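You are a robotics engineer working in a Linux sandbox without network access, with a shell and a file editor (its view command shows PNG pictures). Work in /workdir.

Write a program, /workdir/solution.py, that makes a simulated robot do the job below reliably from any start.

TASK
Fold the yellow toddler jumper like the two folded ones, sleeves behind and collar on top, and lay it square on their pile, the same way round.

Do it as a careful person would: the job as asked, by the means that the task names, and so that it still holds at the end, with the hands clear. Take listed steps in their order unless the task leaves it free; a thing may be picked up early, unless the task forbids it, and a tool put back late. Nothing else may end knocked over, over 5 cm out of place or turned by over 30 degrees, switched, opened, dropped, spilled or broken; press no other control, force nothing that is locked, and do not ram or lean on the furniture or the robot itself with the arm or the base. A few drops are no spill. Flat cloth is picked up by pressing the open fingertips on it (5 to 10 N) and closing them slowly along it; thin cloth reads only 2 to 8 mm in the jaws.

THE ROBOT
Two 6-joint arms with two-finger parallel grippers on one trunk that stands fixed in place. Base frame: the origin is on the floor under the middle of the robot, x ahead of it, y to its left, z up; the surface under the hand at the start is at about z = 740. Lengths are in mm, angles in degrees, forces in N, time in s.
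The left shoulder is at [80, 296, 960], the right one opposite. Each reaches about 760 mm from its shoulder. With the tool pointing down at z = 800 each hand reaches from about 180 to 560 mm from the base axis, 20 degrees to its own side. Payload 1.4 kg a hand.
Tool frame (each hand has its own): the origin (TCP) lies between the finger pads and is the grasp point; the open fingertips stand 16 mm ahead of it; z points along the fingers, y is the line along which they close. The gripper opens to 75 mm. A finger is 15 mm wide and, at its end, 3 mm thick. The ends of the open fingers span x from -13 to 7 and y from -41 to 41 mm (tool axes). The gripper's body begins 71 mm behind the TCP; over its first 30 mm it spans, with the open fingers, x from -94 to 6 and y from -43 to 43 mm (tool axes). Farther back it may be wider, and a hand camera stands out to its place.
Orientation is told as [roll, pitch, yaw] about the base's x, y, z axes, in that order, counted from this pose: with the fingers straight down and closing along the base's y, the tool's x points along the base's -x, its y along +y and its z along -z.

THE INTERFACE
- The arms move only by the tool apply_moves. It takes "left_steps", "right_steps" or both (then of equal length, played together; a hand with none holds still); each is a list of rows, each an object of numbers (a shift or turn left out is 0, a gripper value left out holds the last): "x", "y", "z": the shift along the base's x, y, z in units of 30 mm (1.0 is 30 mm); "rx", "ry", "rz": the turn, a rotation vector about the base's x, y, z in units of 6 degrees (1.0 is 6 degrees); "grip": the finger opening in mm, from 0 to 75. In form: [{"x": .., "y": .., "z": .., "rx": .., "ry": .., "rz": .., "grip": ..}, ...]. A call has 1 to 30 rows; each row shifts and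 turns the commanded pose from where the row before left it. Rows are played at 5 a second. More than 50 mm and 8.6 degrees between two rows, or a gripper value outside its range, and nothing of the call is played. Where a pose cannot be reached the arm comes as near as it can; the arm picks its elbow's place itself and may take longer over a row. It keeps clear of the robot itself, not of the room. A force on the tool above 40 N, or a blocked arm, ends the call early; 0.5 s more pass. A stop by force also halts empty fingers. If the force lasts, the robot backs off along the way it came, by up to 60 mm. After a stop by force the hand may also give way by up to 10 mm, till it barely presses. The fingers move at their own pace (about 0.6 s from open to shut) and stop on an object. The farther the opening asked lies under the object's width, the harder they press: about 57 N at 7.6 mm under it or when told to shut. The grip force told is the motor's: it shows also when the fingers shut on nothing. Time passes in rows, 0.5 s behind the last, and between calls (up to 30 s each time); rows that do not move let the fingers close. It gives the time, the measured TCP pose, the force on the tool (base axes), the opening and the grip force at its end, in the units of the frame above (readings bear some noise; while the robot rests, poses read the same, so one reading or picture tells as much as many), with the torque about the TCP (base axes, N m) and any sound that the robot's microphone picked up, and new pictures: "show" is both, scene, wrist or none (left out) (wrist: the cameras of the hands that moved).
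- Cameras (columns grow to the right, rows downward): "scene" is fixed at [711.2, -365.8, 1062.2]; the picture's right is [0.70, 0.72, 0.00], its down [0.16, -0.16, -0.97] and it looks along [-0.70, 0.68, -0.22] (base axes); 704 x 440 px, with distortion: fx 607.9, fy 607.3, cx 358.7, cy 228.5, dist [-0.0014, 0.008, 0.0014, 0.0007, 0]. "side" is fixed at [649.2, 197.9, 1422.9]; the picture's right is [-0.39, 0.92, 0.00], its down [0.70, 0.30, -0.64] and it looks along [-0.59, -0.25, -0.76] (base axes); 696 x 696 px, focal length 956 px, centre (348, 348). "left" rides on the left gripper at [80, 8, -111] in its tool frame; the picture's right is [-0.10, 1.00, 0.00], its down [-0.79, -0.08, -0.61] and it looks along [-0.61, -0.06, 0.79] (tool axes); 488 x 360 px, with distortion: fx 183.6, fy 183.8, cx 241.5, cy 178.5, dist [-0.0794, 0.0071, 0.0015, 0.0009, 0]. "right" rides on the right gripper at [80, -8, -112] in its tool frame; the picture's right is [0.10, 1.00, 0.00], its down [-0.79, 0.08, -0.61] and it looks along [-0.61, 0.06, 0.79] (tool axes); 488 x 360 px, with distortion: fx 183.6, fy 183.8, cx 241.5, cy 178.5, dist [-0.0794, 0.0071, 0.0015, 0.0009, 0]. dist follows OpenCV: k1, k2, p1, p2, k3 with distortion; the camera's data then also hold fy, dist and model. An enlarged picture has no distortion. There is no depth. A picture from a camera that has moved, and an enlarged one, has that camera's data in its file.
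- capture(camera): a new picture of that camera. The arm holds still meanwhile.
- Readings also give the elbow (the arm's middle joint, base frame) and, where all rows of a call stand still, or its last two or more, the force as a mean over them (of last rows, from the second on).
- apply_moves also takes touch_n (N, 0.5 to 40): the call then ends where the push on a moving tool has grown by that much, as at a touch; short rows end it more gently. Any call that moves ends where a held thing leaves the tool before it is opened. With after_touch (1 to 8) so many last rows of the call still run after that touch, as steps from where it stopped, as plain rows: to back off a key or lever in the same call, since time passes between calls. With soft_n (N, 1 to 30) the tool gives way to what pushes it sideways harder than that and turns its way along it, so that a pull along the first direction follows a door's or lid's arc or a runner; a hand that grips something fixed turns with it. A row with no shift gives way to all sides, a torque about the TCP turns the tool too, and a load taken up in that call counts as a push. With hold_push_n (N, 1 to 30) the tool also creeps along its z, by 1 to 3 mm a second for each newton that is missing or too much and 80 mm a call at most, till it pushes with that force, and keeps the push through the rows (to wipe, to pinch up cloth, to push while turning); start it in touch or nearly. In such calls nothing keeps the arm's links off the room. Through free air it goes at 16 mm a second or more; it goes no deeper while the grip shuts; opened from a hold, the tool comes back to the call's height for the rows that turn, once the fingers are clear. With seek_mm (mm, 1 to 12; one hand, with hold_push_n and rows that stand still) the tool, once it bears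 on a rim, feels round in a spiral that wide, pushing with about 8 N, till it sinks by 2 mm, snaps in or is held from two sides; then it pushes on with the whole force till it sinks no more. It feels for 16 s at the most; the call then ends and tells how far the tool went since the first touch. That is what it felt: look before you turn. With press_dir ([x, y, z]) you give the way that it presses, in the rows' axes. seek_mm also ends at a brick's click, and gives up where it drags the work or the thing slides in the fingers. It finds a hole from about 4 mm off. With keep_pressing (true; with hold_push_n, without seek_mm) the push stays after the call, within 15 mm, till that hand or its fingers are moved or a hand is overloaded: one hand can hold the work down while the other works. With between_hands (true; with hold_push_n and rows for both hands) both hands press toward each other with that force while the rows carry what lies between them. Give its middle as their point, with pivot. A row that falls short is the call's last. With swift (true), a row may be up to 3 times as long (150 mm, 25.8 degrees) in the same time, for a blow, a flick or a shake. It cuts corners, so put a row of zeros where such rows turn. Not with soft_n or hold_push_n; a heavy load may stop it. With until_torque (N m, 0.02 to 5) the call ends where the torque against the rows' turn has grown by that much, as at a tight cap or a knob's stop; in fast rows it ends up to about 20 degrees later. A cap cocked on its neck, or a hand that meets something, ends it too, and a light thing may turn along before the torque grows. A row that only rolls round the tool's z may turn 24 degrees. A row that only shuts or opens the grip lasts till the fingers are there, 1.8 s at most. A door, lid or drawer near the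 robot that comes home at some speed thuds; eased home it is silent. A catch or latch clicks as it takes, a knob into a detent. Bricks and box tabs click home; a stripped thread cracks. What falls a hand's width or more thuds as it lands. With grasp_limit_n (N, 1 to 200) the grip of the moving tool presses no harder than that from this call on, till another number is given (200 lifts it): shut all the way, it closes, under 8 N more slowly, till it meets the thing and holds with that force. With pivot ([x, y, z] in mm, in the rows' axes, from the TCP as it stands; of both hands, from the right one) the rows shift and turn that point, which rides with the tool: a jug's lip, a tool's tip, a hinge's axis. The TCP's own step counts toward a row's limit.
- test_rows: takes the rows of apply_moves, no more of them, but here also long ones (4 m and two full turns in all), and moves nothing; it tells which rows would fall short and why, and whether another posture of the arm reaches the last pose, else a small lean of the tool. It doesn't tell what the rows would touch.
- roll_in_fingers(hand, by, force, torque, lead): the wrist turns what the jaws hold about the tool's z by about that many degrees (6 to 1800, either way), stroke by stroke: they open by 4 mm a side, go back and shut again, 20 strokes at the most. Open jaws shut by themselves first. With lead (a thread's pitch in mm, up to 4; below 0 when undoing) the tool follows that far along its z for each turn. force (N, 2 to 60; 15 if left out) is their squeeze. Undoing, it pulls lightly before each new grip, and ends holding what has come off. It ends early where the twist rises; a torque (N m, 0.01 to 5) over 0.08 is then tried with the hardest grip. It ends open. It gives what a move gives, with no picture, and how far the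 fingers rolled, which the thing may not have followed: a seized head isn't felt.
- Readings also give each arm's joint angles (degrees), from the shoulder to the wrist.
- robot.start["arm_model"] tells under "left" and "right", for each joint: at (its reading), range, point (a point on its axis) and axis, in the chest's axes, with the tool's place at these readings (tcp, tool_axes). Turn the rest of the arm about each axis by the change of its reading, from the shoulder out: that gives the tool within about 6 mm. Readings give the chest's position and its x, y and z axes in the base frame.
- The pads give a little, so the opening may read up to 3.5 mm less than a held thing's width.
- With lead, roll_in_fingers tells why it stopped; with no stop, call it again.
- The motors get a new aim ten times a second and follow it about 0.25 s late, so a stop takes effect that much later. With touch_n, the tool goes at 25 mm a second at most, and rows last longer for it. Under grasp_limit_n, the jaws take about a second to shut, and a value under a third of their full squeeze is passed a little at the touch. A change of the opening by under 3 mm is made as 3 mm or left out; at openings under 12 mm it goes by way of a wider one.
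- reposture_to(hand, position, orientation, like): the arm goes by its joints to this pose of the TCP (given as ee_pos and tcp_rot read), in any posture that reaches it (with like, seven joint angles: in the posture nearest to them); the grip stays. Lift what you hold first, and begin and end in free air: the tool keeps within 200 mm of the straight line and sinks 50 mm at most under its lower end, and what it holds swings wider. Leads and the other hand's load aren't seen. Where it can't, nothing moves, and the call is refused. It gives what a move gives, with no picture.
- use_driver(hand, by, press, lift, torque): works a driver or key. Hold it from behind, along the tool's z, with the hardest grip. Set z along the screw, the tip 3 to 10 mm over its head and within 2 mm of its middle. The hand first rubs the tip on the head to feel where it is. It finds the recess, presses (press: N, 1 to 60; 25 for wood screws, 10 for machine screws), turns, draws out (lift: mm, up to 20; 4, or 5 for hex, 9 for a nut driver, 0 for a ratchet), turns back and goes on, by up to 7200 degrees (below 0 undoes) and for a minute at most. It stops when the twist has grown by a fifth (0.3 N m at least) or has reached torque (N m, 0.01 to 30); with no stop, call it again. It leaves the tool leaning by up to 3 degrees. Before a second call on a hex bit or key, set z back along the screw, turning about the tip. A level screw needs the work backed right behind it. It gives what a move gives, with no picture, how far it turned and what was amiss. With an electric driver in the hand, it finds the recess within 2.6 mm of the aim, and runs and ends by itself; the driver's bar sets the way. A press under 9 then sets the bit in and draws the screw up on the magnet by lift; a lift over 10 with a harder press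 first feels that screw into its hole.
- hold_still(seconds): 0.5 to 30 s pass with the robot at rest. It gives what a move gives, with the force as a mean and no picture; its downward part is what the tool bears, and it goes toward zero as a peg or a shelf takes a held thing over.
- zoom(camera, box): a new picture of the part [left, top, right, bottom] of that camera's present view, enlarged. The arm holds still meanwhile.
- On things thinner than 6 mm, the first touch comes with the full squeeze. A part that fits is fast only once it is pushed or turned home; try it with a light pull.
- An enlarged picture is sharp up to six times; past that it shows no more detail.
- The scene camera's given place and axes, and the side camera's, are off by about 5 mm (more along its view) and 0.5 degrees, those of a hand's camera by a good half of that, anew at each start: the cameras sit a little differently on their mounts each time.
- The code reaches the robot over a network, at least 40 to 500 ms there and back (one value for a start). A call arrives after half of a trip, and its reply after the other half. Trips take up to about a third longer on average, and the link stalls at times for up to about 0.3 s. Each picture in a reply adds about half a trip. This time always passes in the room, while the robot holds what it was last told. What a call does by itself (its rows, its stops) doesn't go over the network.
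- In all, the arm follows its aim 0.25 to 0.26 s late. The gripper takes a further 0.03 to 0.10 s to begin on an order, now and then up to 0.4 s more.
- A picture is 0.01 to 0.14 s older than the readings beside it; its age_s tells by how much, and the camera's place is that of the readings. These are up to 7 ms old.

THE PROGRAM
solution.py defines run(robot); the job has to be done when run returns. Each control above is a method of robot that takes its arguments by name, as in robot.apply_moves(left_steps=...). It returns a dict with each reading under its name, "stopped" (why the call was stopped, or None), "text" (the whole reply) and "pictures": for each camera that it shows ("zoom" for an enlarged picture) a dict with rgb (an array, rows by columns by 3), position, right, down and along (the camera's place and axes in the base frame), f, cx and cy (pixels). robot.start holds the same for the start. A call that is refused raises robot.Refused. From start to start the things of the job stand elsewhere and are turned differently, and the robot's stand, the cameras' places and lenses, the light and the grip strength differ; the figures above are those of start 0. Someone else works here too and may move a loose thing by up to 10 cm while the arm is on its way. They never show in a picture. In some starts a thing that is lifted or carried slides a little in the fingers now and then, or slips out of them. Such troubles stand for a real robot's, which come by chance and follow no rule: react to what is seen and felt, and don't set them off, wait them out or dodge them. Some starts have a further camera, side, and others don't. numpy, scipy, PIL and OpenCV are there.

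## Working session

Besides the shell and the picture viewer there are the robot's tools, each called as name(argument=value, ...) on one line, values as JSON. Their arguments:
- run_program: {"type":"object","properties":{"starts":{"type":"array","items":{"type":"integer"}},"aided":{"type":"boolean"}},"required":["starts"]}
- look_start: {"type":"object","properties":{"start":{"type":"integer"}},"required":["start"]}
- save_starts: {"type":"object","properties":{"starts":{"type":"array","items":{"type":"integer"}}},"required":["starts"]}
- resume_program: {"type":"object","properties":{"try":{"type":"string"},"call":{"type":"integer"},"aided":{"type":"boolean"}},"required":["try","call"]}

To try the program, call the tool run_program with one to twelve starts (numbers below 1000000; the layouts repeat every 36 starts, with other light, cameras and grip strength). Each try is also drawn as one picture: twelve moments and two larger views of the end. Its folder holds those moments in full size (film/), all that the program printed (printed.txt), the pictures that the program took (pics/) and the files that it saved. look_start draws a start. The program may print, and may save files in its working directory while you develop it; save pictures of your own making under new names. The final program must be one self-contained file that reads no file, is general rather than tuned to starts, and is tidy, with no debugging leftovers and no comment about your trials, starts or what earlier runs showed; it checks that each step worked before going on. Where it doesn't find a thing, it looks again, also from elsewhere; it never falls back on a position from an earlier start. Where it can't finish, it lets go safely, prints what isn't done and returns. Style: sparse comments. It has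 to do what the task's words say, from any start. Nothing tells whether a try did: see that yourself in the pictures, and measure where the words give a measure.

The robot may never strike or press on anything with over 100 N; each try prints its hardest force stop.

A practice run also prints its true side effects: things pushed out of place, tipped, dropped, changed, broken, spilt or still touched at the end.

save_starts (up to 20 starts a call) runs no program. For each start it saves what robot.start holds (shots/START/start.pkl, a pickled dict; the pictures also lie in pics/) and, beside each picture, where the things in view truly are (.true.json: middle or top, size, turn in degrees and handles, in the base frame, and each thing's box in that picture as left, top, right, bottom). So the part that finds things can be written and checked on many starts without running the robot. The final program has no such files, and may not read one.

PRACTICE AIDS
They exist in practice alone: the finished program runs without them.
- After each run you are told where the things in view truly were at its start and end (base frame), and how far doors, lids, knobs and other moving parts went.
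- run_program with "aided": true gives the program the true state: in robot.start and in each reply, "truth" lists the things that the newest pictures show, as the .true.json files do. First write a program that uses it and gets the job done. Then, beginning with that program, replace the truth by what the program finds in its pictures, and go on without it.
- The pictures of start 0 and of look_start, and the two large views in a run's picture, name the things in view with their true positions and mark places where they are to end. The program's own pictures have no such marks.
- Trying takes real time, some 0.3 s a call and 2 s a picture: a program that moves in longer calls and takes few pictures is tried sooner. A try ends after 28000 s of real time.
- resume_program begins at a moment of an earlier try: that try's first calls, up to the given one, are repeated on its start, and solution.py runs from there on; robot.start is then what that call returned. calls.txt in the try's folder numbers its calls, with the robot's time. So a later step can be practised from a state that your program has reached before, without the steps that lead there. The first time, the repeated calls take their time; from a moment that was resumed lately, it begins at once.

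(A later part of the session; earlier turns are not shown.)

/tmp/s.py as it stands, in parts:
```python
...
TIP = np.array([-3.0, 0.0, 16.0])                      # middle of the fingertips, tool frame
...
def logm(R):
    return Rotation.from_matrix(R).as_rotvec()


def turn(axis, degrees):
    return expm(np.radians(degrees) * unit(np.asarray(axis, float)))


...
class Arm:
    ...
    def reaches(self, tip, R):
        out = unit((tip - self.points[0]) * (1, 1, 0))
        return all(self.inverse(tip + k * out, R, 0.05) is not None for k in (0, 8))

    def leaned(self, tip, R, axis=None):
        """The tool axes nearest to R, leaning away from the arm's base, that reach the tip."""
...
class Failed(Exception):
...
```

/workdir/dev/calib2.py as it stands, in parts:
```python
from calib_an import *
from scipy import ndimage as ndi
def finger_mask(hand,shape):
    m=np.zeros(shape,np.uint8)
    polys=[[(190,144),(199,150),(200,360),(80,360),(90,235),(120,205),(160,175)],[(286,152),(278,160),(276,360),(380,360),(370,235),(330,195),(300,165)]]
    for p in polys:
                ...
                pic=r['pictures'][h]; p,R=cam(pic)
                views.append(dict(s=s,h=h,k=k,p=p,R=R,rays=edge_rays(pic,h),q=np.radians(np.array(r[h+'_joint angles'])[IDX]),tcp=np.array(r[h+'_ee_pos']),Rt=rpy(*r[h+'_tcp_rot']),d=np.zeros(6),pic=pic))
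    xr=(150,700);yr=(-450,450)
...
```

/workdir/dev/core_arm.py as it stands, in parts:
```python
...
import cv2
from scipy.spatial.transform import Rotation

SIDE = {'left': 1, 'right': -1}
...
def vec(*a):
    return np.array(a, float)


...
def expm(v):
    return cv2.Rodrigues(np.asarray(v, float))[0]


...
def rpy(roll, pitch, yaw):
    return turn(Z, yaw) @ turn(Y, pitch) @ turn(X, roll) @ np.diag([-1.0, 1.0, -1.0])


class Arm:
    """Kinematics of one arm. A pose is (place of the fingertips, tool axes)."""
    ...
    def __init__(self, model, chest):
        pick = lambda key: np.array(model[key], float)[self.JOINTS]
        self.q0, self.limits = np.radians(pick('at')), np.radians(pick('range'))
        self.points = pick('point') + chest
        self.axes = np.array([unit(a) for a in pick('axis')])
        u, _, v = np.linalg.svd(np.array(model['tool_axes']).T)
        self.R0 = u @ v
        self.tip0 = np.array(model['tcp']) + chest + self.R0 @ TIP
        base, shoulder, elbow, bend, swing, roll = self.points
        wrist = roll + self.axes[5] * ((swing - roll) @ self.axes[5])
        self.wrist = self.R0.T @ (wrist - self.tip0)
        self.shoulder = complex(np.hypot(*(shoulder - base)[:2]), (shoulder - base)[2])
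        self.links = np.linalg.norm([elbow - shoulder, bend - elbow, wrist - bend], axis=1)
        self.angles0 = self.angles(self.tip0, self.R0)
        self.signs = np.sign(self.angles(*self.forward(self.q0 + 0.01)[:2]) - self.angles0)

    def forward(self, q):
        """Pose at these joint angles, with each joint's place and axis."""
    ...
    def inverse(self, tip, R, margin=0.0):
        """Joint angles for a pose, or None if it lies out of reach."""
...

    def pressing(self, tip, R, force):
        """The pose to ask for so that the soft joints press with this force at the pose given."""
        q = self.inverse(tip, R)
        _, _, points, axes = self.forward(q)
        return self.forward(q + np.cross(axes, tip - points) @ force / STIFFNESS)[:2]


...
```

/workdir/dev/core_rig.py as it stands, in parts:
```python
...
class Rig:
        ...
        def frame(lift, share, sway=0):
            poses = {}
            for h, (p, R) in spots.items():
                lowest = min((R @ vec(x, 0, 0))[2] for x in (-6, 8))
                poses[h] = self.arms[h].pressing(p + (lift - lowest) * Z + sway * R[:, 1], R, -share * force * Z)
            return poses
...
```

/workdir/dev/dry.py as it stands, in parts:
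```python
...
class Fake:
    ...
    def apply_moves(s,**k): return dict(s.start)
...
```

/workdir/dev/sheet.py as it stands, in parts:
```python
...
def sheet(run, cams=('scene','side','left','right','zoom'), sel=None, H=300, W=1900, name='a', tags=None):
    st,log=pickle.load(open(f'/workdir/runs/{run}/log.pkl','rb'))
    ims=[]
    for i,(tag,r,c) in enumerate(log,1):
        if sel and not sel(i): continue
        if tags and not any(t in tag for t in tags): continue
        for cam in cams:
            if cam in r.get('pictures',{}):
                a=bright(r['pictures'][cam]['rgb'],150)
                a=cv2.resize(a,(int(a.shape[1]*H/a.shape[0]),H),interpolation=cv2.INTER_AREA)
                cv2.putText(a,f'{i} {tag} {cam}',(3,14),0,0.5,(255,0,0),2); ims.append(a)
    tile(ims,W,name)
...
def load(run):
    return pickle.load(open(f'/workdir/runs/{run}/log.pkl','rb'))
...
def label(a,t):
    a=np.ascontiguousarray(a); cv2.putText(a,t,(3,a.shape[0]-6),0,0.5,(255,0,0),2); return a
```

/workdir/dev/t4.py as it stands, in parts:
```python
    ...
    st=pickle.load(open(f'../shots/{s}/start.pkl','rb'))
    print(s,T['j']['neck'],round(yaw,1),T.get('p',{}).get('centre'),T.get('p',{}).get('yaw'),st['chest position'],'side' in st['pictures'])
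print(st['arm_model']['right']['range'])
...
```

View /workdir/v/a.png

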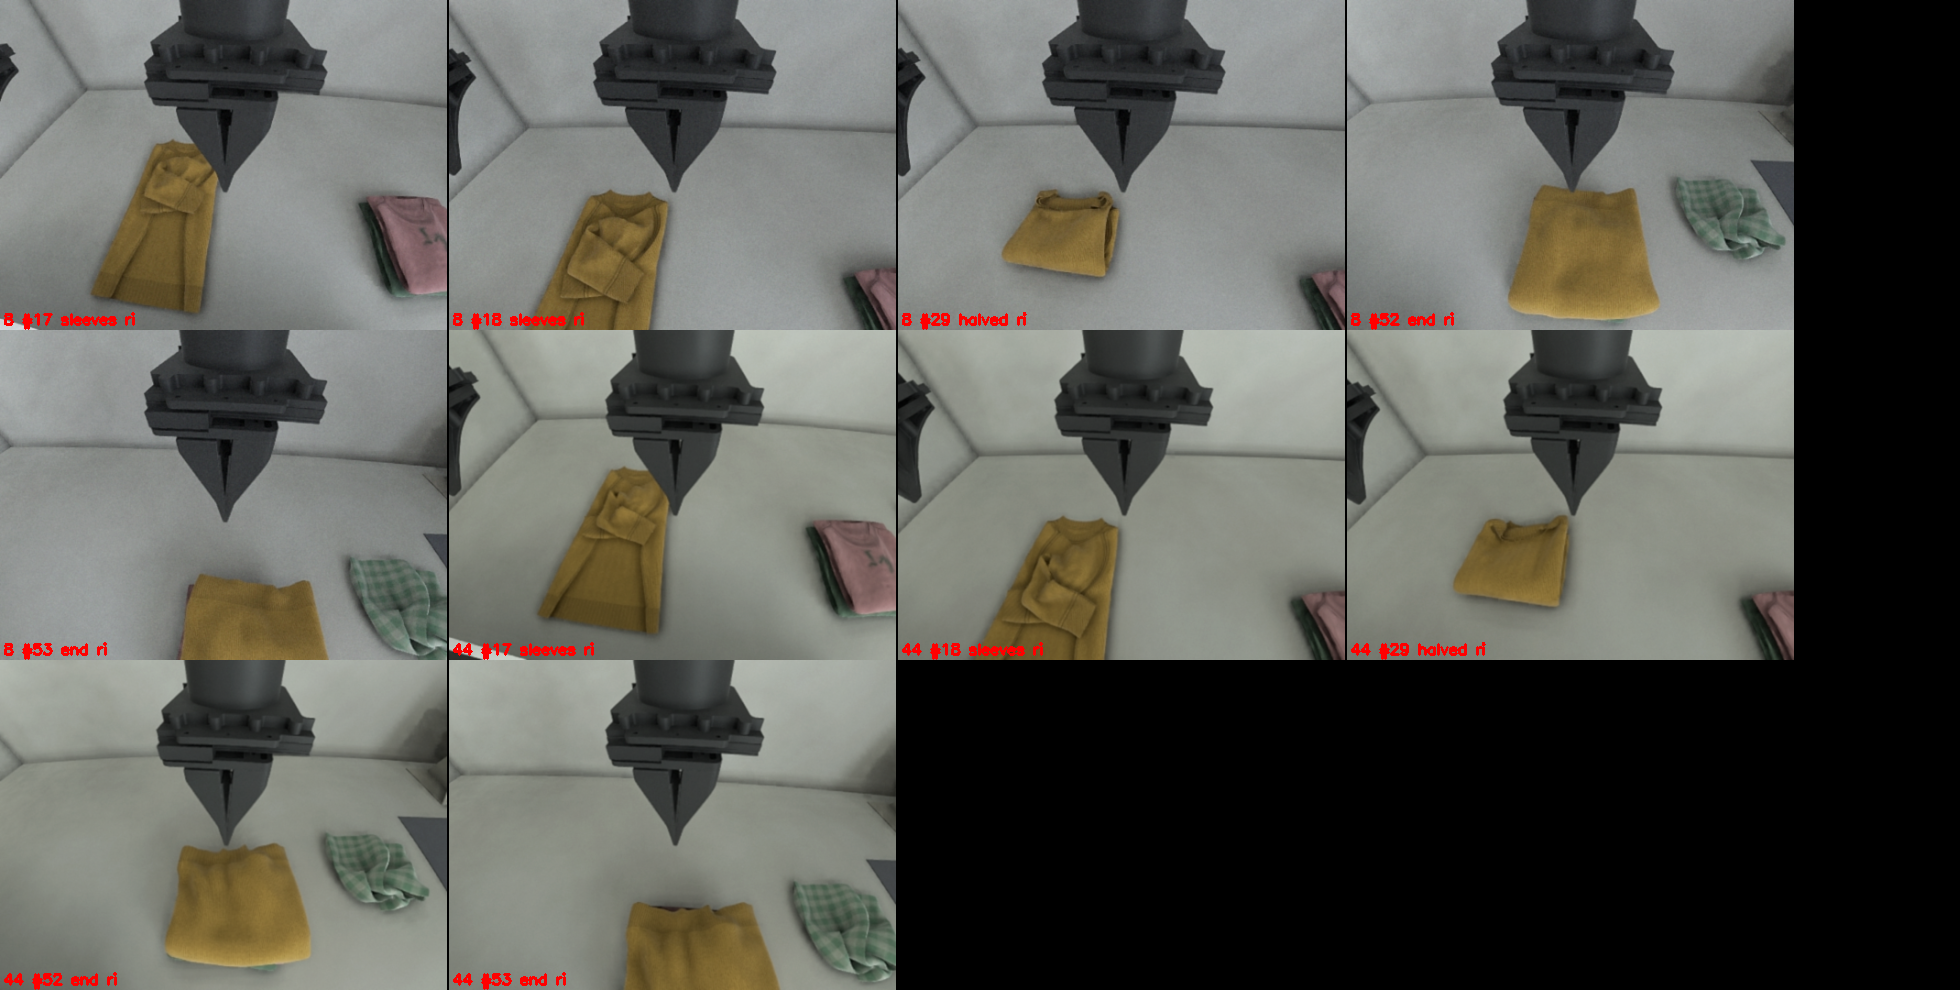

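```bash
cd /workdir/dev; python3 - <<'E'
s=open('core_arm.py').read()
s=s.replace("from scipy.spatial.transform import Rotation","from scipy import ndimage\nfrom scipy.optimize import least_squares\nfrom scipy.spatial import cKDTree\nfrom scipy.spatial.transform import Rotation")
s=s.replace("        self.angles0 = self.angles","        self.errors = np.zeros(12)    # of the joints, of the camera's place and of its axes\n        self.angles0 = self.angles")
s=s.replace('''    def pressing(self, tip, R, force):''','''    def asked(self, tip, R):
        """The pose to ask for so that the hand truly comes to the one given."""
        q = self.inverse(tip, R)
        return (tip, R) if q is None else self.forward(q - self.errors[:6])[:2]

    def pressing(self, tip, R, force):''')
open('core_arm.py','w').write(s)
E
cat > core_eye.py <<'E'


TABLE = 740.0
CELL = 2.0
GRID = np.stack(np.meshgrid(np.arange(90, 820, CELL), np.arange(-820, 600, CELL), indexing='ij'), -1)
GRIPPER = np.array([(245, 141), (230, 141), (179, 224), (177, 245), (122, 259), (122, 312), (162, 337), (162, 360),
                    (323, 360), (338, 300), (338, 237), (303, 237), (295, 214)])    # in the right hand's picture
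# Half the outline of the spread jumper: distance from the collar's top, distance from the middle line.
OUTLINE = np.array([(6, 0), (5, 25), (-1, 50), (14, 64), (26, 96), (44, 141), (54, 165), (71, 194), (92, 224),
                    (109, 244), (132, 266), (170, 304), (199, 330), (227, 356), (255, 380), (290, 351), (258, 296),
                    (202, 210), (164, 150), (250, 151), (309, 140), (336, 135), (373, 132), (374, 0)], float)
RIM = np.vstack([np.linspace(a, b, int(np.linalg.norm(b - a)), endpoint=False) for a, b in zip(OUTLINE, OUTLINE[1:])])
RIM_OUT = np.gradient(RIM, axis=0)[:, ::-1] * (-1, 1)
RIM_OUT /= np.linalg.norm(RIM_OUT, axis=1)[:, None]
RIM_TREE = cKDTree(RIM)
ERROR_SIZES = np.r_[np.radians([0.6, 1.0, 1.2, 1.2, 1.4, 1.2]), [3] * 3, np.radians([0.35] * 3)]


class Lie:
    """A frame on the table: s runs along the heading, w across it to the robot's left."""

    def __init__(self, x, y, heading):
        self.numbers, self.origin = vec(x, y, heading), vec(x, y)
        c, s = np.cos(np.radians(heading)), np.sin(np.radians(heading))
        self.axes = np.array([(c, s), np.sign(c) * vec(-s, c)])
        self.yaw = (heading + 90) % 180 - 90

    def at(self, s, w, height=0.0):
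        return np.r_[self.origin + vec(s, w) @ self.axes, TABLE + height]

    def own(self, points):
        return (points[..., :2] - self.origin) @ self.axes.T

    def beyond(self, points):
        """How far points lie outside the outline of a jumper spread out in this frame."""
        own = self.own(points)
        own[..., 1] = abs(own[..., 1])
        distance, i = RIM_TREE.query(own)
        across = ((own - RIM[i]) * RIM_OUT[i]).sum(-1)
        return np.where(distance < 3, across, distance * np.sign(across))


class View:
    """A hand camera's picture, sorted into the yellow jumper, the pink pile and the rest."""

    def __init__(self, state, hand, arm, white):
        picture = state['pictures'][hand]
        self.arm, self.place = arm, np.array(picture['position'], float)
        u, _, v = np.linalg.svd(np.c_[picture['right'], picture['down'], picture['along']])
        self.axes = u @ v
        self.lens = np.array([[picture['f'], 0, picture['cx']], [0, picture['fy'], picture['cy']], [0, 0, 1]])
        self.dist = np.array(picture['dist'], float)
        _, self.tool, points, axes = arm.forward(np.radians(state[hand + '_joint angles'])[arm.JOINTS])
        self.shifts, self.turns = np.cross(axes, self.place - points).T, axes.T

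        rgb = cv2.GaussianBlur(picture['rgb'].astype(np.float32), (0, 0), 0.9)
        corners = GRIPPER if hand == 'right' else GRIPPER * (-1, 1) + (478, 0)
        free = cv2.fillPoly(np.ones(rgb.shape[:2], np.uint8), [corners.astype(np.int32)], 0) > 0
        if hand not in white:
            colours = rgb[free]
            blue = colours[:, 2] / (colours.sum(1) + 30)
            white[hand] = np.median(colours[blue > np.median(blue)], axis=0)
        r, g, b = np.moveaxis(rgb / white[hand], -1, 0)
        warm = 0.6 * r + 0.4 * g
        yellow = (warm - b) / (warm + b + 0.08) > 0.19
        pink = ((r - g) / (r + g + 0.08) > 0.06) & ~ndimage.binary_dilation(yellow, iterations=2)
        self.masks = {'jumper': self.solid(yellow & free), 'pile': self.solid(pink & free)}
        self.known = free & (self.masks['jumper'] | self.masks['pile'] | (warm > 0.42))

    @staticmethod
    def solid(mask):
        """The mask without specks and without the holes that a print leaves."""
        for value, size in ((True, 150), (False, 500)):
            labels, _ = ndimage.label(mask == value)
            mask = mask ^ ((labels > 0) & (np.bincount(labels.ravel())[labels] < size))
        return mask

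    def camera(self, errors):
        place = self.place + self.shifts @ errors[:6] + self.tool @ errors[6:9]
        return place, expm(self.turns @ errors[:6] + self.tool @ errors[9:]) @ self.axes

    def edge_rays(self, kind):
        mask = self.masks[kind]
        outside = ndimage.binary_dilation(~mask & self.known, iterations=2)
        edge = mask & ~ndimage.binary_erosion(mask, border_value=1) & outside
        pixels = np.argwhere(edge)[::4, None, ::-1].astype(float)
        if not len(pixels):
            return np.zeros((0, 3))
        flat = cv2.undistortPointsIter(pixels, self.lens, self.dist, None, None, (3, 30, 1e-6))[:, 0]
        rays = np.c_[flat, np.ones(len(flat))]
        return rays[(rays @ self.axes[2]) / np.linalg.norm(rays, axis=1) < -0.45]

    def sample(self, image, z):
        """The image as seen on the grid at this height, and how steeply each cell is seen."""
        place, axes = self.camera(self.arm.errors)
        rays = np.dstack([GRID - place[:2], np.full(GRID.shape[:2], z - place[2])])
        local = rays @ axes
        flat = local[..., :2] / np.maximum(local[..., 2:], 1)
        r2 = (flat ** 2).sum(-1, keepdims=True)
        pixels = flat * (1 + self.dist[0] * r2 + self.dist[1] * r2 ** 2) * np.diag(self.lens)[:2] + self.lens[:2, 2]
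        seen = cv2.remap(image.astype(np.float32), pixels.astype(np.float32), None, cv2.INTER_LINEAR)
        return seen, (r2[..., 0] < 4) * -rays[..., 2] / np.linalg.norm(rays, axis=-1)


def top_view(views, kind, height):
    """The cells of the grid that the thing covers, each judged mostly by the views from right above it."""
    votes = np.zeros(GRID.shape[:2] + (2,))
    for view in views:
        seen, steep = view.sample(np.dstack([view.masks[kind], view.known]), TABLE + height)
        votes += seen * (steep > 0.3)[..., None] * steep[..., None] ** 10
    labels, count = ndimage.label(ndimage.binary_opening(votes[..., 0] > 0.5 * votes[..., 1] + 1e-9))
    if not count:
        return labels > 0
    return ndimage.binary_fill_holes(labels == 1 + np.bincount(labels.ravel())[1:].argmax())


def rim_of(mask):
    return GRID[mask & ~ndimage.binary_erosion(mask)]


def softened(misses, scale):
    return np.sign(misses) * np.sqrt(np.log1p((misses / scale) ** 2))


def fit_lie(points, lie, scales=(25, 8, 3)):
    for scale in scales:
        lie = Lie(*least_squares(lambda p: softened(Lie(*p).beyond(points), scale), lie.numbers,
                                 x_scale=(1, 1, 0.3), max_nfev=25).x)
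    return lie


def calibrate(views, lie, arms):
    """Finds the arms' and cameras' errors from views of the spread jumper, whose outline is known."""
    rays = [view.edge_rays('jumper') for view in views]

    def misses(p):
        errors, found = dict(zip(arms, p[3:].reshape(len(arms), -1) * ERROR_SIZES)), []
        for view, local in zip(views, rays):
            place, axes = view.camera(errors[view.arm])
            ahead = local @ axes.T
            found.append(place + ahead * (TABLE + 2 - place[2]) / ahead[:, 2:])
        return Lie(*p[:3]).beyond(np.vstack(found))

    p = np.concatenate([lie.numbers] + [arm.errors / ERROR_SIZES for arm in arms])
    for scale in (10, 4, 2):
        p = least_squares(lambda p: np.r_[0.5 * softened(misses(p), scale), p[3:]], p, max_nfev=8).x
    for arm, errors in zip(arms, p[3:].reshape(len(arms), -1)):
        arm.errors = errors * ERROR_SIZES
    return Lie(*p[:3]), np.median(abs(misses(p)))
E
cat > t6.py <<'E'
import time
exec(open('core_arm.py').read()+open('core_eye.py').read())
from sheet import load
np.set_printoptions(precision=1,suppress=True,linewidth=170)
st,log=load('009_start8')
for t,r,c in log[:12]: print(r['left_ee_pos'],r['left_tcp_rot'],r['left_grip_width'])
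for s in [8,44,80,116]:
  st,log=load(f'009_start{s}')
  for pick in ([0,1,2,3],range(12)):
    t0=time.time()
    arms={h:Arm(st['arm_model'][h],vec(0,0,960)) for h in SIDE}; white={}
    views=[View(log[k][1],h,arms[h],white) for k in pick for h in SIDE]
    m=top_view(views,'jumper',2); P=GRID[m]
    lie=fit_lie(rim_of(m),Lie(P[:,0].mean()+185,P[:,1].mean(),180)); t1=time.time()
    l2,e=calibrate(views,lie,list(arms.values()))
    print(s,len(P)*4,lie.numbers,l2.numbers,round(e,2),round(t1-t0,1),round(time.time()-t1,1))
    for h in SIDE:
        e=arms[h].errors; tip=vec(450,SIDE[h]*150,743)
        print('  ',np.degrees(e[:6]),e[6:9],np.degrees(e[9:]),tip-arms[h].asked(tip,rpy(0,0,0))[0])
E
python3 t6.py
```

```text
[328.1, 152.1, 975.6] [0.2, 0.0, -0.1] 74.9
[426.1, 114.8, 948.5] [-0.3, -3.2, 0.0] 74.9
[474.6, 128.3, 899.7] [0.0, -8.1, -20.0] 74.9
[300.6, 151.5, 955.4] [0.0, 0.0, -29.8] 74.9
[399.4, 253.6, 957.8] [0.4, -0.5, -39.9] 74.9
[446.6, 301.9, 895.2] [-0.1, 0.2, -59.7] 74.9
[511.5, 122.4, 848.0] [-0.2, -20.1, -0.1] 74.9
[422.3, 118.7, 819.4] [0.0, -0.8, 0.0] 74.9
[396.0, 321.2, 945.1] [0.0, 0.4, -9.9] 74.9
[439.1, 149.1, 1047.6] [-0.1, -26.8, 0.1] 74.9
[494.6, 135.4, 848.0] [0.3, -24.7, -50.1] 74.9
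[425.3, 119.5, 948.1] [-0.2, -3.0, 0.1] 74.9
8 153052 [611.4  -2.2 179.6] [602.1   0.1 180.2] 1.0 0.4 0.5
   [ 0.2  0.2  0.8  0.  -0.3  1.6] [-1.7  1.8  0.4] [ 0.4 -0.2 -0.2] [-6.6 -1.4 -3.9]
   [ 0.4 -0.3  1.  -0.6 -0.6  0.4] [-1.5 -1.6  1.8] [-0.3 -0.3  0.1] [-3.7  3.9 -1.1]
8 156200 [611.3  -0.3 179.9] [597.6   3.3 180.4] 1.32 1.0 2.2
   [-0.3  0.   1.1  0.6 -1.   1.3] [-1.1  1.1  1.4] [ 0.  -0.5 -0.1] [-9.5  1.3 -3.3]
   [ 0.3 -0.1  0.7  0.3 -1.4  0.2] [-4.3 -0.8  2.9] [-0.1 -0.7  0. ] [-7.8  4.8 -1.1]
44 150988 [615.3  -0.4 180.1] [604.8   0.1 180.2] 1.05 0.4 0.6
   [ 0.2 -0.   0.2  0.1 -0.1  1.4] [ 2.5  0.6 -2.4] [ 0.7  0.2 -0.1] [-2.5 -1.6 -0.6]
   [ 0.3 -0.3 -0.   0.3 -0.4  0.5] [ 4.8 -1.8 -1.8] [-0.5  0.1  0.1] [-1.6  3.7  2.2]
44 153604 [614.8  -1.2 179.9] [597.5   1.4 180. ] 1.4 1.0 2.0
   [-0.  -0.1  1.1  0.5 -0.9  1.1] [ 2.1  1.4 -3.9] [ 0.3 -0.4 -0.1] [-9.3 -0.4 -2.5]
   [ 0.  -0.2  0.7  0.6 -1.5  0.5] [ 6.   0.1 -2.8] [-0.  -0.5  0. ] [-7.5  3.2 -0.1]
80 149756 [612.1  -1.9 180.3] [603.6   1.3 180.4] 1.04 0.4 0.7
   [ 0.3 -0.2  0.6  0.1  0.1  1.8] [-1.   2.8 -1.7] [ 0.6 -0.2 -0.2] [-4.4 -1.4 -0.9]
   [ 0.5 -0.1  0.2 -0.  -0.2  0.5] [ 4.3 -0.7 -4.1] [-0.7  0.1  0.1] [-1.9  3.9  0.4]
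80 153724 [612.1  -2.8 180.1] [597.1   0.7 180.1] 1.48 1.1 2.2
   [-0.  -0.2  1.4  0.3 -0.9  1.2] [-1.9  2.3 -3.6] [ 0.1 -0.7 -0.2] [-10.1  -0.1  -3.1]
   [-0.1 -0.   0.6  0.6 -1.5  0.2] [ 4.4  0.9 -4.3] [-0.1 -0.5 -0. ] [-7.2  2.2 -1. ]
116 151012 [610.6   0.6 180.4] [601.9   3.7 180.4] 0.99 0.4 0.7
   [ 0.  -0.2  0.8  0.2 -0.   1.6] [-1.2  3.1 -0.3] [ 0.5 -0.1 -0.2] [-4.7  0.3 -1. ]
   [ 0.5 -0.1  1.  -0.9 -0.6  0.5] [ 3.1 -4.   1.3] [-0.3 -0.2  0.2] [-4.5  5.1 -3.4]
116 154076 [609.6  -0.5 180. ] [598.3   2.3 180.2] 1.5 1.0 1.8
   [-0.2 -0.   1.2  0.3 -1.   1.1] [-2.8  2.8 -2.2] [-0.2 -0.5 -0.2] [-8.9  0.4 -3.4]
   [ 0.1  0.1  0.6  0.3 -1.5  0.3] [ 1.  -3.6  2.6] [ 0.1 -0.4  0.1] [-7.1  3.4 -2.5]
```

```bash
cd /workdir/dev; cp core_rig.py old_core_rig.py; cat > core_rig.py <<'E'


class Stopped(Failed):
    pass


def between(a, b, k):
    return a[0] + k * (b[0] - a[0]), expm(k * logm(b[1] @ a[1].T)) @ a[1]


def apart(a, b, step, degrees):
    return max(np.linalg.norm(b[0] - a[0]) / step, np.degrees(np.linalg.norm(logm(b[1] @ a[1].T))) / degrees)


def tcp(pose):
    return pose[0] - pose[1] @ TIP, pose[1]


class Rig:
    """Turns fingertip paths into rows and keeps track of what has been commanded."""

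    def __init__(self, robot):
        self.robot, self.state, self.white = robot, robot.start, {}
        chest = np.array(robot.start['chest position'], float)
        self.arms = {h: Arm(robot.start['arm_model'][h], chest) for h in SIDE}
        self.aim, self.sent = {}, {}
        self.resync(SIDE)

    def reading(self, hand):
        R = rpy(*self.state[hand + '_tcp_rot'])
        return np.array(self.state[hand + '_ee_pos'], float) + R @ TIP, R

    def pose(self, hand):
        read = self.reading(hand)
        return between(self.arms[hand].asked(*read), read, 2)

    def resync(self, hands):
        for h in hands:
            self.aim[h], self.sent[h] = self.pose(h), self.reading(h)

    def holds(self, hand):
        return self.state[hand + '_grip_width'] > 0.8

    def play(self, frames, show=False):
        """Plays frames of ({hand: pose}, opening or None), a row each unless that is too long."""
        rows = {h: [] for h in frames[0][0]}
        for poses, grip in frames:
            asked = {h: self.arms[h].asked(*poses[h]) for h in rows}
            count = int(max(apart(tcp(self.sent[h]), tcp(asked[h]), 48, 8.4) for h in rows)) + 1
            for h in rows:
                (p, R), (p1, R1) = tcp(self.sent[h]), tcp(asked[h])
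                step = np.r_[(p1 - p) / 30, np.degrees(logm(R1 @ R.T)) / 6] / count
                row = dict(zip(('x', 'y', 'z', 'rx', 'ry', 'rz'), map(float, step)))
                rows[h] += [row if grip is None else dict(row, grip=float(grip))] * count
                self.aim[h], self.sent[h] = poses[h], asked[h]
        total = len(next(iter(rows.values())))
        for i in range(0, total, 30):
            options = {h + '_steps': r[i:i + 30] for h, r in rows.items()}
            if show and i + 30 >= total:
                options['show'] = 'wrist'
            self.state = self.robot.apply_moves(**options)
            if self.state['stopped'] or 'out of reach' in self.state['text']:
                self.resync(rows)
                raise Stopped(self.state['stopped'] or 'out of reach')

    def move(self, *stations, step=45, grip=None, show=False, lean=None):
        """Leads the hands through stations of {hand: pose}, leaning them where the reach needs it."""
        frames, last = [], self.aim
        for poses in stations:
            count = int(max(apart(last[h], poses[h], step, 7.5) for h in poses)) + 1
            for i in range(1, count + 1):
                frame = {h: between(last[h], poses[h], i / count) for h in poses}
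                frames.append(({h: (p, self.arms[h].leaned(p, R, lean)) for h, (p, R) in frame.items()}, grip))
            last = poses
        self.play(frames, show)

    def look(self, *stations, grip=0):
        views = []
        for poses in stations:
            self.move(poses, grip=grip, show=True)
            views += [View(self.state, h, self.arms[h], self.white) for h in poses]
        return views

    def pinch(self, spots, opening=36, force=6):
        """Presses the open fingertips on the cloth at {hand: pose}, closes them slowly and lifts a little."""
        def frame(lift, share, sway=0):
            poses = {}
            for h, (p, R) in spots.items():
                lowest = min((R @ vec(x, 0, 0))[2] for x in (-6, 8))
                poses[h] = self.arms[h].pressing(p + (lift - lowest) * Z + sway * R[:, 1], R, -share * force * Z)
            return poses
        self.move(raised(spots, 30), grip=opening)
        self.play([(frame(*a), opening) for a in ((15, 0), (8, 0), (3, 0), (0, 0.25), (0, 0.6), (0, 1))])
        widths = [*np.linspace(opening, 13, 7)[1:], 0, 0, 0]
        self.play([(frame(0, 1, 0.4 * (-1) ** i), w) for i, w in enumerate(widths)])
        self.play([(frame(*a), 0) for a in ((0, 0.5), (0, 0), (8, 0), (18, 0))])
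        return all(self.holds(h) for h in spots)

    def let_go(self, hands, opening, away):
        """Opens the fingers and draws back; the y of away counts toward each hand's own side."""
        self.play([({h: self.aim[h] for h in hands}, opening)] * 2)
        self.move({h: (self.aim[h][0] + away * (1, SIDE[h], 1), self.aim[h][1]) for h in hands}, step=30)


def raised(poses, height):
    return {h: (p + height * Z, R) for h, (p, R) in poses.items()}


def pair(frame, s, w, height, pitch=0, yaw=0, tilt=0):
    """Mirrored poses of both hands; yaw takes their cameras outward, tilt takes their bodies away from the robot."""
    return {h: (frame.at(s, g * w, height), turn(Z, frame.yaw) @ turn(Y, tilt) @ rpy(0, pitch, -g * yaw))
            for h, g in SIDE.items()}
E
cat >> core_eye.py <<'E'


def edge_points(views, kind='jumper', height=2):
    return np.vstack([view.on_plane(view.edge_rays(kind), height, view.arm.errors) for view in views])
E
python3 - <<'E'
s=open('core_eye.py').read()
s=s.replace('''        errors, found = dict(zip(arms, p[3:].reshape(len(arms), -1) * ERROR_SIZES)), []
        for view, local in zip(views, rays):
            place, axes = view.camera(errors[view.arm])
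            ahead = local @ axes.T
            found.append(place + ahead * (TABLE + 2 - place[2]) / ahead[:, 2:])
        return Lie(*p[:3]).beyond(np.vstack(found))
''','''        errors = dict(zip(arms, p[3:].reshape(len(arms), -1) * ERROR_SIZES))
        return Lie(*p[:3]).beyond(np.vstack([v.on_plane(r, 2, errors[v.arm]) for v, r in zip(views, rays)]))
''')
s=s.replace('''    def sample(self, image, z):''','''    def on_plane(self, rays, height, errors):
        place, axes = self.camera(errors)
        rays = rays @ axes.T
        return (place + rays * (TABLE + height - place[2]) / rays[:, 2:])[:, :2]

    def sample(self, image, z):''')
s=s.replace('''    p = np.concatenate([lie.numbers] + [arm.errors / ERROR_SIZES for arm in arms])''','''    p = np.r_[lie.numbers, np.zeros(12 * len(arms))]''')
open('core_eye.py','w').write(s)
E
cat > job.py <<'E'


SHOULDER = vec(60, 135)    # about which a sleeve swings
FLIP = dict(half=120, twist=35, far=690, end=285, tilt=0)
SPREAD = dict(back=35, slack=8, lift=55)
ELBOW = dict(s0=178, w0=255, s1=145, w1=-55)
HALF = dict(w=70, inset=12, over=13, drag=30, yaw=80)
CARRY = dict(depth=28, tilt=55)


def top_edge(w):
    """How far below the collar's top the shoulder line runs at this distance from the middle."""
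    return np.interp(w, OUTLINE[:15, 1], OUTLINE[:15, 0])


def side_edge(s):
    return np.interp(s, OUTLINE[18:23, 0], OUTLINE[18:23, 1])


class Box:
    """The rectangle that fits a patch of the grid best; its frame starts in the middle of the near edge."""

    def __init__(self, mask):
        points = GRID[mask]
        corners = cv2.boxPoints(cv2.minAreaRect(points.astype(np.float32)))
        dx, dy = corners[1] - corners[0]
        yaw = (np.degrees(np.arctan2(dy, dx)) + 45) % 90 - 45
        rim = rim_of(mask)

        def misses(p):
            own = Lie(*p[:3]).own(rim)
            return softened(np.max(abs(own) - p[3:] / 2, axis=1), 3)
        p = least_squares(misses, np.r_[points.mean(0), yaw, 3.46 * Lie(0, 0, yaw).own(points).std(0)]).x
        self.middle, self.yaw, self.length, self.width = p[:2], p[2], p[3] + CELL, p[4] + CELL
        self.frame = Lie(*Lie(*p[:3]).at(-self.length / 2, 0)[:2], self.yaw)
        self.sticks_out = np.max(abs(Lie(*p[:3]).own(rim)) - p[3:] / 2)

    def __str__(self):
        return 'middle %s yaw %.1f size %.0f x %.0f out %.0f' % (self.middle.round(), self.yaw, self.length, self.width, self.sticks_out)


class Job(Rig):
    def park(self, hand):
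        return {hand: (vec(330, SIDE[hand] * 310, 930), rpy(0, 0, 0))}

    def survey(self, y):
        line = Lie(0, y, 0)
        return self.look(pair(line, 330, 125, 205), pair(line, 480, 125, 205))

    def find_jumper(self):
        points = GRID[top_view(self.survey(0), 'jumper', 2)]
        line = Lie(0, points[:, 1].mean(), 0)
        views = self.look(pair(line, 500, 140, 125, -30, 50), pair(line, 420, 230, 170, 0, 55),
                          pair(line, 450, 130, 195), pair(line, 320, 160, 220))
        points = GRID[top_view(views, 'jumper', 2)]
        lie = fit_lie(edge_points(views), Lie(*points.mean(0) + (185, 0), 180))
        lie, miss = calibrate(views, lie, list(self.arms.values()))
        note('jumper', lie.numbers.round(1), 'miss %.1f' % miss, [np.degrees(a.errors[:6]).round(1) for a in self.arms.values()])
        return lie, views

    def find_pile(self, near):
        x, y = near
        views = self.look(*[{'right': (vec(x + dx, y + dy, TABLE + 240), rpy(0, 0, 0))} for dx, dy in ((10, 70), (130, -50))])
        box = Box(top_view(views, 'pile', 42))
        note('pile', box)
        return box

    def turn_over(self, lie, y):
        """Lifts the jumper by its shoulders and lays it down toward the robot, on its face."""
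        w, twist, far, end, tilt = (FLIP[k] for k in ('half', 'twist', 'far', 'end', 'tilt'))
        s = top_edge(w) + 13
        for attempt in range(4):
            spots = pair(lie, s, w, 1, -40, 65)
            spots = {h: (p, self.arms[h].leaned(p, R, -Y)) for h, (p, R) in spots.items()}
            views = self.look(raised(spots, 70), grip=36)
            seen = fit_lie(edge_points(views), lie)
            note('hover', (seen.numbers - lie.numbers).round(1))
            if self.pinch(spots, force=6 + attempt):
                break
            self.let_go(SIDE, 36, vec(0, 0, 30))
        else:
            raise Failed('the shoulders could not be picked up')
        x0, y0 = lie.at(s, 0)[:2]
        at = lambda x, k, height, yaw, pitch=-40, tilt=0: pair(Lie(0, y0 + k * (y - y0), 0), x, w, height, pitch, yaw, tilt)
        yaw = 65 + twist
        self.move(at(x0 - 5, 0, 90, 65 + 0.4 * twist), at(x0 - 35, 0.1, 210, yaw), at(x0 - 25, 0.4, 310, yaw),
                  at(far - 50, 1, 400, yaw), at(far, 1, 385, yaw), step=35, lean=-Y)
        self.move(at(far, 1, 360, yaw), at(far - 40, 1, 325, yaw), at(far - 130, 1, 270, yaw), at(end + 160, 1, 175, yaw),
                  at(end + 80, 1, 85, 75 + twist / 2, -33, tilt / 2), at(end + 20, 1, 30, 88, -25, tilt), at(end, 1, 12, 88, -25, tilt),
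                  step=25, lean=-Y)
        self.let_go(SIDE, 30, vec(-9, 0, 60))
        return Lie(end - s, y, 0)

    def sleeve_end(self, cells, lie, g):
        """A place to pinch near the end of a sleeve, as (s, w), and how far the sleeve reaches."""
        own = lie.own(cells) * (1, g)
        own = own[own[:, 1] > side_edge(own[:, 0]) + 8]
        far = np.linalg.norm(own - SHOULDER, axis=1)
        reach = np.percentile(far, 98)
        spot = own[abs(far - reach + SPREAD['back']) < 10].mean(0)
        return vec(spot[0], max(spot[1], side_edge(spot[0]) + 22)), reach

    def spread_sleeves(self, lie):
        for attempt in range(3):
            views = self.survey(lie.origin[1])
            mask = top_view(views, 'jumper', 4)
            lie = fit_lie(rim_of(mask), lie, (10, 4))
            ends = {h: self.sleeve_end(GRID[mask], lie, g) for h, g in SIDE.items()}
            angles = {h: np.degrees(np.arctan2(*(spot - SHOULDER)[::-1])) for h, (spot, _) in ends.items()}
            note('face down', lie.numbers.round(), {h: (ends[h][0].round(), round(ends[h][1]), round(angles[h])) for h in SIDE})
            hands = [h for h in SIDE if abs(angles[h] - 47) > 9 or ends[h][1] < 240]
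            if not hands or attempt == 2:
                return lie

            def pose(h, k, height):
                angle = angles[h] + k * (47 - angles[h])
                radius = np.linalg.norm(ends[h][0] - SHOULDER) + k * SPREAD['slack']
                s, w = SHOULDER + np.sqrt(radius ** 2 - height ** 2) * vec(np.cos(np.radians(angle)), np.sin(np.radians(angle)))
                return lie.at(s, SIDE[h] * w, height), rpy(0, 0, lie.yaw + SIDE[h] * angle)
            spots = {h: pose(h, 0, 1) for h in hands}
            self.move({**self.park('left'), **self.park('right'), **raised(spots, 90)}, grip=36)
            self.pinch(spots)
            lift = SPREAD['lift']
            self.move(*[{h: pose(h, k, z) for h in hands} for k, z in ((0.1, lift), (0.5, lift), (0.85, lift * 0.7), (1, 10))], step=20)
            self.let_go(hands, 36, vec(0, 0, 90))

    def fold_sleeve(self, lie, hand):
        """Takes a sleeve at the elbow and lays it across the back, which folds that side in."""
        g, R = SIDE[hand], rpy(0, 0, lie.yaw)
        s0, w0, s1, w1 = (ELBOW[k] for k in ('s0', 'w0', 's1', 'w1'))
        spot = {hand: (lie.at(s0, g * w0, 1), R)}
        self.move({**self.park('left'), **self.park('right'), **raised(spot, 100)}, grip=36)
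        for attempt in range(3):
            if self.pinch(spot, force=6 + attempt):
                break
            self.let_go([hand], 36, vec(0, 0, 20))
        else:
            raise Failed('a sleeve could not be picked up')
        r, way = (w0 - w1) / 2, []
        for angle, k in ((25, 0.96), (55, 0.92), (90, 0.9), (125, 0.94), (155, 0.98), (174, 1)):
            u = (1 - k * np.cos(np.radians(angle))) / 2
            way.append({hand: (lie.at(s0 + (s1 - s0) * u, g * (w0 - 2 * r * u), 6 + r * k * np.sin(np.radians(angle))), R)})
        self.move(*way, step=30)
        self.let_go([hand], 40, vec(0, 0, 90))

    def fold_in_half(self, lie):
        """Lays the shoulders on the hem, so that the collar comes up on top."""
        mask = top_view(self.survey(lie.origin[1]), 'jumper', 10)
        box = Box(mask)
        own = box.frame.own(GRID[mask])
        w = HALF['w']
        near = np.mean([own[abs(own[:, 1] - g * w) < 8, 0].min() for g in SIDE.values()])
        hem = np.median([own[abs(own[:, 1] - v) < 4, 0].max() for v in range(-60, 61, 10)])
        note('strip', box, 'near %.0f hem %.0f' % (near, hem))
        s0 = near + HALF['inset']
        s1 = hem - HALF['inset'] - top_edge(w) + HALF['over']
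        spots = pair(box.frame, s0, w, 1, -33, 88)
        self.move(pair(box.frame, s0 + 40, 110, 120, -25, 70), grip=36)
        for attempt in range(3):
            if self.pinch(spots, force=7 + attempt):
                break
            self.let_go(SIDE, 36, vec(0, 0, 20))
        else:
            raise Failed('the shoulders could not be picked up')
        r, way = (s1 - s0) / 2, []
        for angle, k in ((25, 0.95), (55, 0.88), (90, 0.88), (125, 0.92), (155, 0.97), (180, 1)):
            u = angle / 180
            way.append(pair(box.frame, s0 + r - r * k * np.cos(np.radians(angle)), w, 8 + 20 * u + r * k * np.sin(np.radians(angle)),
                            -33 - 7 * u, 88 + (HALF['yaw'] - 88) * u))
        self.move(*way, step=25, lean=-Y)
        self.let_go(SIDE, 30, vec(0, 25, 70))
        return box.frame.at(hem - 90, 0)[:2]

    def find_packet(self, near):
        line = Lie(0, near[1], 0)
        views = self.look(pair(line, near[0] - 10, 110, 220), pair(line, near[0] + 60, 110, 160, -15, 45))
        box = Box(top_view(views, 'jumper', 18))
        note('packet', box)
        return box

    def lay_on_pile(self, packet, pile):
        """Slides a finger under the fold, carries the jumper hanging from it and lays it on the pile."""
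        arm, tilt, depth = self.arms['right'], CARRY['tilt'], CARRY['depth']
        skew = 20

        def at(frame, s, height, tilt, opening=0):
            R = turn(Z, frame.yaw + skew) @ turn(Y, -tilt) @ rpy(0, 0, -90)
            return frame.at(s, 0, height) + opening / 2 * R[:, 1] * np.sign(R[2, 1]), R
        right = lambda *a: {'right': at(*a)}
        f = packet.frame
        self.move({**self.park('left'), **right(f, -35, 110, tilt - 15, 75)}, grip=75)
        self.move(right(f, -20, 25, tilt, 75))
        self.play([({'right': arm.pressing(*at(f, -20, z, tilt, 75), -force * Z)}, 75)
                   for z, force in ((12, 0), (4, 0), (-1, 1), (-2, 3), (-2, 4))])
        p, R = self.pose('right')
        floor = (p - 37.5 * R[:, 1] * np.sign(R[2, 1]))[2] - TABLE
        note('floor %.1f' % floor)
        self.play([(right(f, -20, floor + 5, tilt, 75), 75), (right(f, -19, floor + 5, tilt, 75), 75)])
        self.play([(right(f, s, floor + 4, tilt, 75), 75) for s in np.linspace(-14, depth, 8)], show=True)
        self.play([(right(f, depth, floor + 7 - w / 25, tilt, w), w) for w in (66, 57, 48, 39, 30, 21, 13, 0, 0)])
        note('clamp', self.state['right_grip_width'])
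        self.move(right(f, depth + 10, 50, tilt), right(f, depth + 70, 140, tilt - 8), right(f, depth + 70, 250, 40), step=25, show=True)
        g = Lie(*Lie(*pile.middle, pile.yaw).at(-packet.length / 2, 0)[:2], pile.yaw)
        self.move(right(g, depth + 150, 260, 40), step=30, show=True)
        self.move(right(g, depth + 110, 190, 40), right(g, depth + 50, 120, 47), right(g, depth, 61, tilt), step=15, show=True)
        self.play([(right(g, depth - w / 5, 58, tilt, w), w) for w in (20, 40, 60)])
        self.move(right(g, depth - 50, 58, tilt, 60), step=10)
        self.move(right(g, depth - 45, 150, 20, 60))

    def check_pile(self, pile):
        x, y = pile.middle
        views = self.look(*[{'right': (vec(x + dx, y + dy, TABLE + 250), rpy(0, 0, 0))} for dx, dy in ((10, 70), (130, -50))])
        box = Box(top_view(views, 'jumper', 68))
        note('on pile', box, 'off', (box.middle - pile.middle).round())

    def do(self):
        lie, views = self.find_jumper()
        pile = GRID[top_view(views, 'pile', 45)].mean(0)
        lie = self.turn_over(lie, np.clip(pile[1] + 480, -60, 20))
        lie = self.spread_sleeves(lie)
        for hand in SIDE:
            self.fold_sleeve(lie, hand)
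        packet = self.find_packet(self.fold_in_half(lie))
        self.move(self.park('left'))
        pile = self.find_pile(pile)
        self.lay_on_pile(packet, pile)
        self.check_pile(pile)
E
python3 - <<'E'
import pickle
print({s:round(float(pickle.load(open(f'../shots/{s}/start.pkl','rb'))['pictures']['scene']['position'][0]),1) for s in range(36)})
E
```

```text
{0: 711.2, 1: 642.3, 2: 608.5, 3: 141.8, 4: 494.3, 5: 115.1, 6: -108.7, 7: 718.9, 8: 383.6, 9: 40.8, 10: 153.7, 11: 551.3, 12: 687.3, 13: 462.9, 14: -75.1, 15: 298.0, 16: 764.2, 17: 732.0, 18: -42.6, 19: 800.8, 20: -16.2, 21: 793.6, 22: 762.4, 23: 409.5, 24: 203.9, 25: 34.7, 26: 201.6, 27: -261.1, 28: 739.7, 29: 713.3, 30: 709.6, 31: -131.7, 32: 337.0, 33: 248.3, 34: 130.2, 35: -43.2}
```

```bash
cd /workdir/dev; sed -i 's/blue > np.median(blue)/blue >= np.median(blue)/' core_eye.py; ./build.sh; V=1 python3 fake.py 0 3 2>&1 | cut -c1-250 | head -60; python3 fake.py 6 9 11 21 2>&1 | cut -c1-200| head -40
```

```text
NOTE variant {'half': 110, 'twist': 25, 'far': 690, 'end': 285, 'tilt': 0} {'w': 70, 'inset': 12, 'over': 13, 'drag': 30, 'yaw': 80}
NOTE jumper [548.7  99.8 179.9] miss 0.6 [array([-0.1, -0.4,  0.1, -0.1, -0. , -0.2]), array([-0. , -0.4,  0.2, -0.1,  0.1, -0. ])]
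NOTE hover [-0.1  0.2 -0. ]
NOTE face down [236.  20.   0.] {'left': (array([250., 186.]), 232, 15), 'right': (array([249., 186.]), 232, 15)}
NOTE face down [236.  20.  -0.] {'left': (array([245., 332.]), 306, 47), 'right': (array([244., 330.]), 304, 47)}
NOTE strip middle [426.  20.] yaw -0.1 size 372 x 186 out 5 near 9 hem 372
NOTE packet middle [525.  20.] yaw -0.3 size 180 x 185 out 2
NOTE pile middle [ 303. -456.] yaw 0.2 size 185 x 187 out 2
NOTE floor -32.4
NOTE clamp 4
NOTE on pile middle [ 302. -455.] yaw -0.1 size 178 x 184 out 2 off [-2.  1.]
NOTE variant {'half': 125, 'twist': 40, 'far': 690, 'end': 285, 'tilt': 0} {'w': 70, 'inset': 12, 'over': 13, 'drag': 30, 'yaw': 80}
NOTE jumper [655.4 -48.4 180. ] miss 0.6 [array([ 0. , -0.3, -0.1,  0.1,  0. ,  0. ]), array([ 0. , -0.5,  0.4, -0.2,  0. , -0. ])]
NOTE hover [-0.6  0.2  0.1]
NOTE face down [236. -60.  -0.] {'left': (array([249., 186.]), 231, 15), 'right': (array([250., 186.]), 232, 15)}
NOTE face down [236. -60.   0.] {'left': (array([244., 331.]), 304, 47), 'right': (array([244., 330.]), 303, 47)}
NOTE strip middle [426. -60.] yaw 0.0 size 371 x 185 out 5 near 10 hem 370
NOTE packet middle [525. -60.] yaw 0.1 size 180 x 184 out 2
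NOTE pile middle [ 354. -606.] yaw 0.3 size 187 x 188 out 2
NOTE floor -29.6
NOTE clamp 4
NOTE on pile middle [ 352. -606.] yaw 0.0 size 179 x 185 out 2 off [-2.  1.]
start 0
  camera low ['turn_over', 'pinch'] right [ 425. -159.  771.]
  camera low ['turn_over', 'pinch'] right [ 425. -159.  771.]
  camera low ['turn_over', 'pinch'] right [ 425. -160.  771.]
  camera low ['turn_over', 'pinch'] right [ 425. -159.  771.]
  camera low ['turn_over', 'pinch'] right [ 425. -160.  771.]
  camera low ['turn_over', 'pinch'] right [ 425. -159.  771.]
  camera low ['turn_over', 'pinch'] right [ 425. -160.  771.]
  camera low ['turn_over', 'pinch'] right [ 425. -159.  771.]
  camera low ['turn_over', 'pinch'] right [ 425. -160.  771.]
  camera low ['turn_over', 'pinch'] right [ 425. -159.  771.]
  time 160 calls 73
start 3
  camera low ['turn_over', 'pinch'] left [536. 218. 774.]
  camera low ['turn_over', 'pinch'] left [526. 222. 765.]
  camera low ['turn_over', 'pinch'] right [ 536. -312.  775.]
  camera low ['turn_over', 'pinch'] right [ 527. -315.  767.]
  camera low ['turn_over', 'pinch'] left [527. 223. 765.]
  camera low ['turn_over', 'pinch'] left [526. 222. 765.]
  camera low ['turn_over', 'pinch'] left [527. 223. 765.]
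  camera low ['turn_over', 'pinch'] left [526. 222. 765.]
  camera low ['turn_over', 'pinch'] left [527. 223. 765.]
  camera low ['turn_over', 'pinch'] left [526. 222. 765.]
  camera low ['turn_over', 'pinch'] left [527. 223. 765.]
  camera low ['turn_over', 'pinch'] left [526. 222. 765.]
  camera low ['turn_over', 'pinch'] left [527. 223. 765.]
  camera low ['turn_over', 'pinch'] right [ 527. -314.  767.]
  camera low ['turn_over', 'pinch'] right [ 528. -315.  767.]
  camera low ['turn_over', 'pinch'] right [ 527. -314.  767.]
  camera low ['turn_over', 'pinch'] right [ 528. -315.  767.]
  camera low ['turn_over', 'pinch'] right [ 527. -314.  767.]
  camera low ['turn_over', 'pinch'] right [ 528. -315.  767.]
  camera low ['turn_over', 'pinch'] right [ 527. -314.  767.]
  camera low ['turn_over', 'pinch'] right [ 528. -315.  767.]
  camera low ['turn_over', 'pinch'] right [ 527. -314.  767.]
  time 162 calls 73
start 6
  camera low ['turn_over', 'pinch'] left [539. 153. 772.]
  camera low ['turn_over', 'pinch'] left [529. 158. 762.]
  camera low ['turn_over', 'pinch'] right [ 540. -348.  775.]
  camera low ['turn_over', 'pinch'] right [ 532. -350.  767.]
  camera low ['turn_over', 'pinch'] left [530. 158. 762.]
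  camera low ['turn_over', 'pinch'] left [529. 158. 762.]
  camera low ['turn_over', 'pinch'] left [530. 158. 762.]
  camera low ['turn_over', 'pinch'] left [529. 158. 762.]
  camera low ['turn_over', 'pinch'] left [530. 158. 762.]
  camera low ['turn_over', 'pinch'] left [529. 158. 762.]
  camera low ['turn_over', 'pinch'] left [530. 158. 762.]
  camera low ['turn_over', 'pinch'] left [529. 158. 762.]
  camera low ['turn_over', 'pinch'] left [530. 158. 762.]
  camera low ['turn_over', 'pinch'] right [ 531. -350.  767.]
  camera low ['turn_over', 'pinch'] right [ 532. -351.  767.]
  camera low ['turn_over', 'pinch'] right [ 531. -350.  767.]
  camera low ['turn_over', 'pinch'] right [ 532. -351.  767.]
  camera low ['turn_over', 'pinch'] right [ 531. -350.  767.]
  camera low ['turn_over', 'pinch'] right [ 532. -351.  767.]
  camera low ['turn_over', 'pinch'] right [ 531. -350.  767.]
  camera low ['turn_over', 'pinch'] right [ 532. -351.  767.]
  camera low ['turn_over', 'pinch'] right [ 531. -350.  767.]
  camera low ['turn_over', 'pinch'] left [542. 152. 775.]
  time 162 calls 73
start 9
  camera low ['turn_over', 'pinch'] left [424. 173. 772.]
  camera low ['turn_over', 'pinch'] left [424. 173. 772.]
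  camera low ['turn_over', 'pinch'] left [424. 173. 772.]
  camera low ['turn_over', 'pinch'] left [424. 173. 772.]
  camera low ['turn_over', 'pinch'] left [424. 173. 772.]
  camera low ['turn_over', 'pinch'] left [424. 173. 772.]
  camera low ['turn_over', 'pinch'] left [424. 173. 772.]
  camera low ['turn_over', 'pinch'] left [424. 173. 772.]
  camera low ['turn_over', 'pinch'] left [424. 173. 772.]
  camera low ['turn_over', 'pinch'] left [424. 173. 772.]
  time 162 calls 73
start 11
  camera low ['turn_over', 'pinch'] right [ 425. -221.  774.]
  camera low ['turn_over', 'pinch'] right [ 424. -221.  774.]
```

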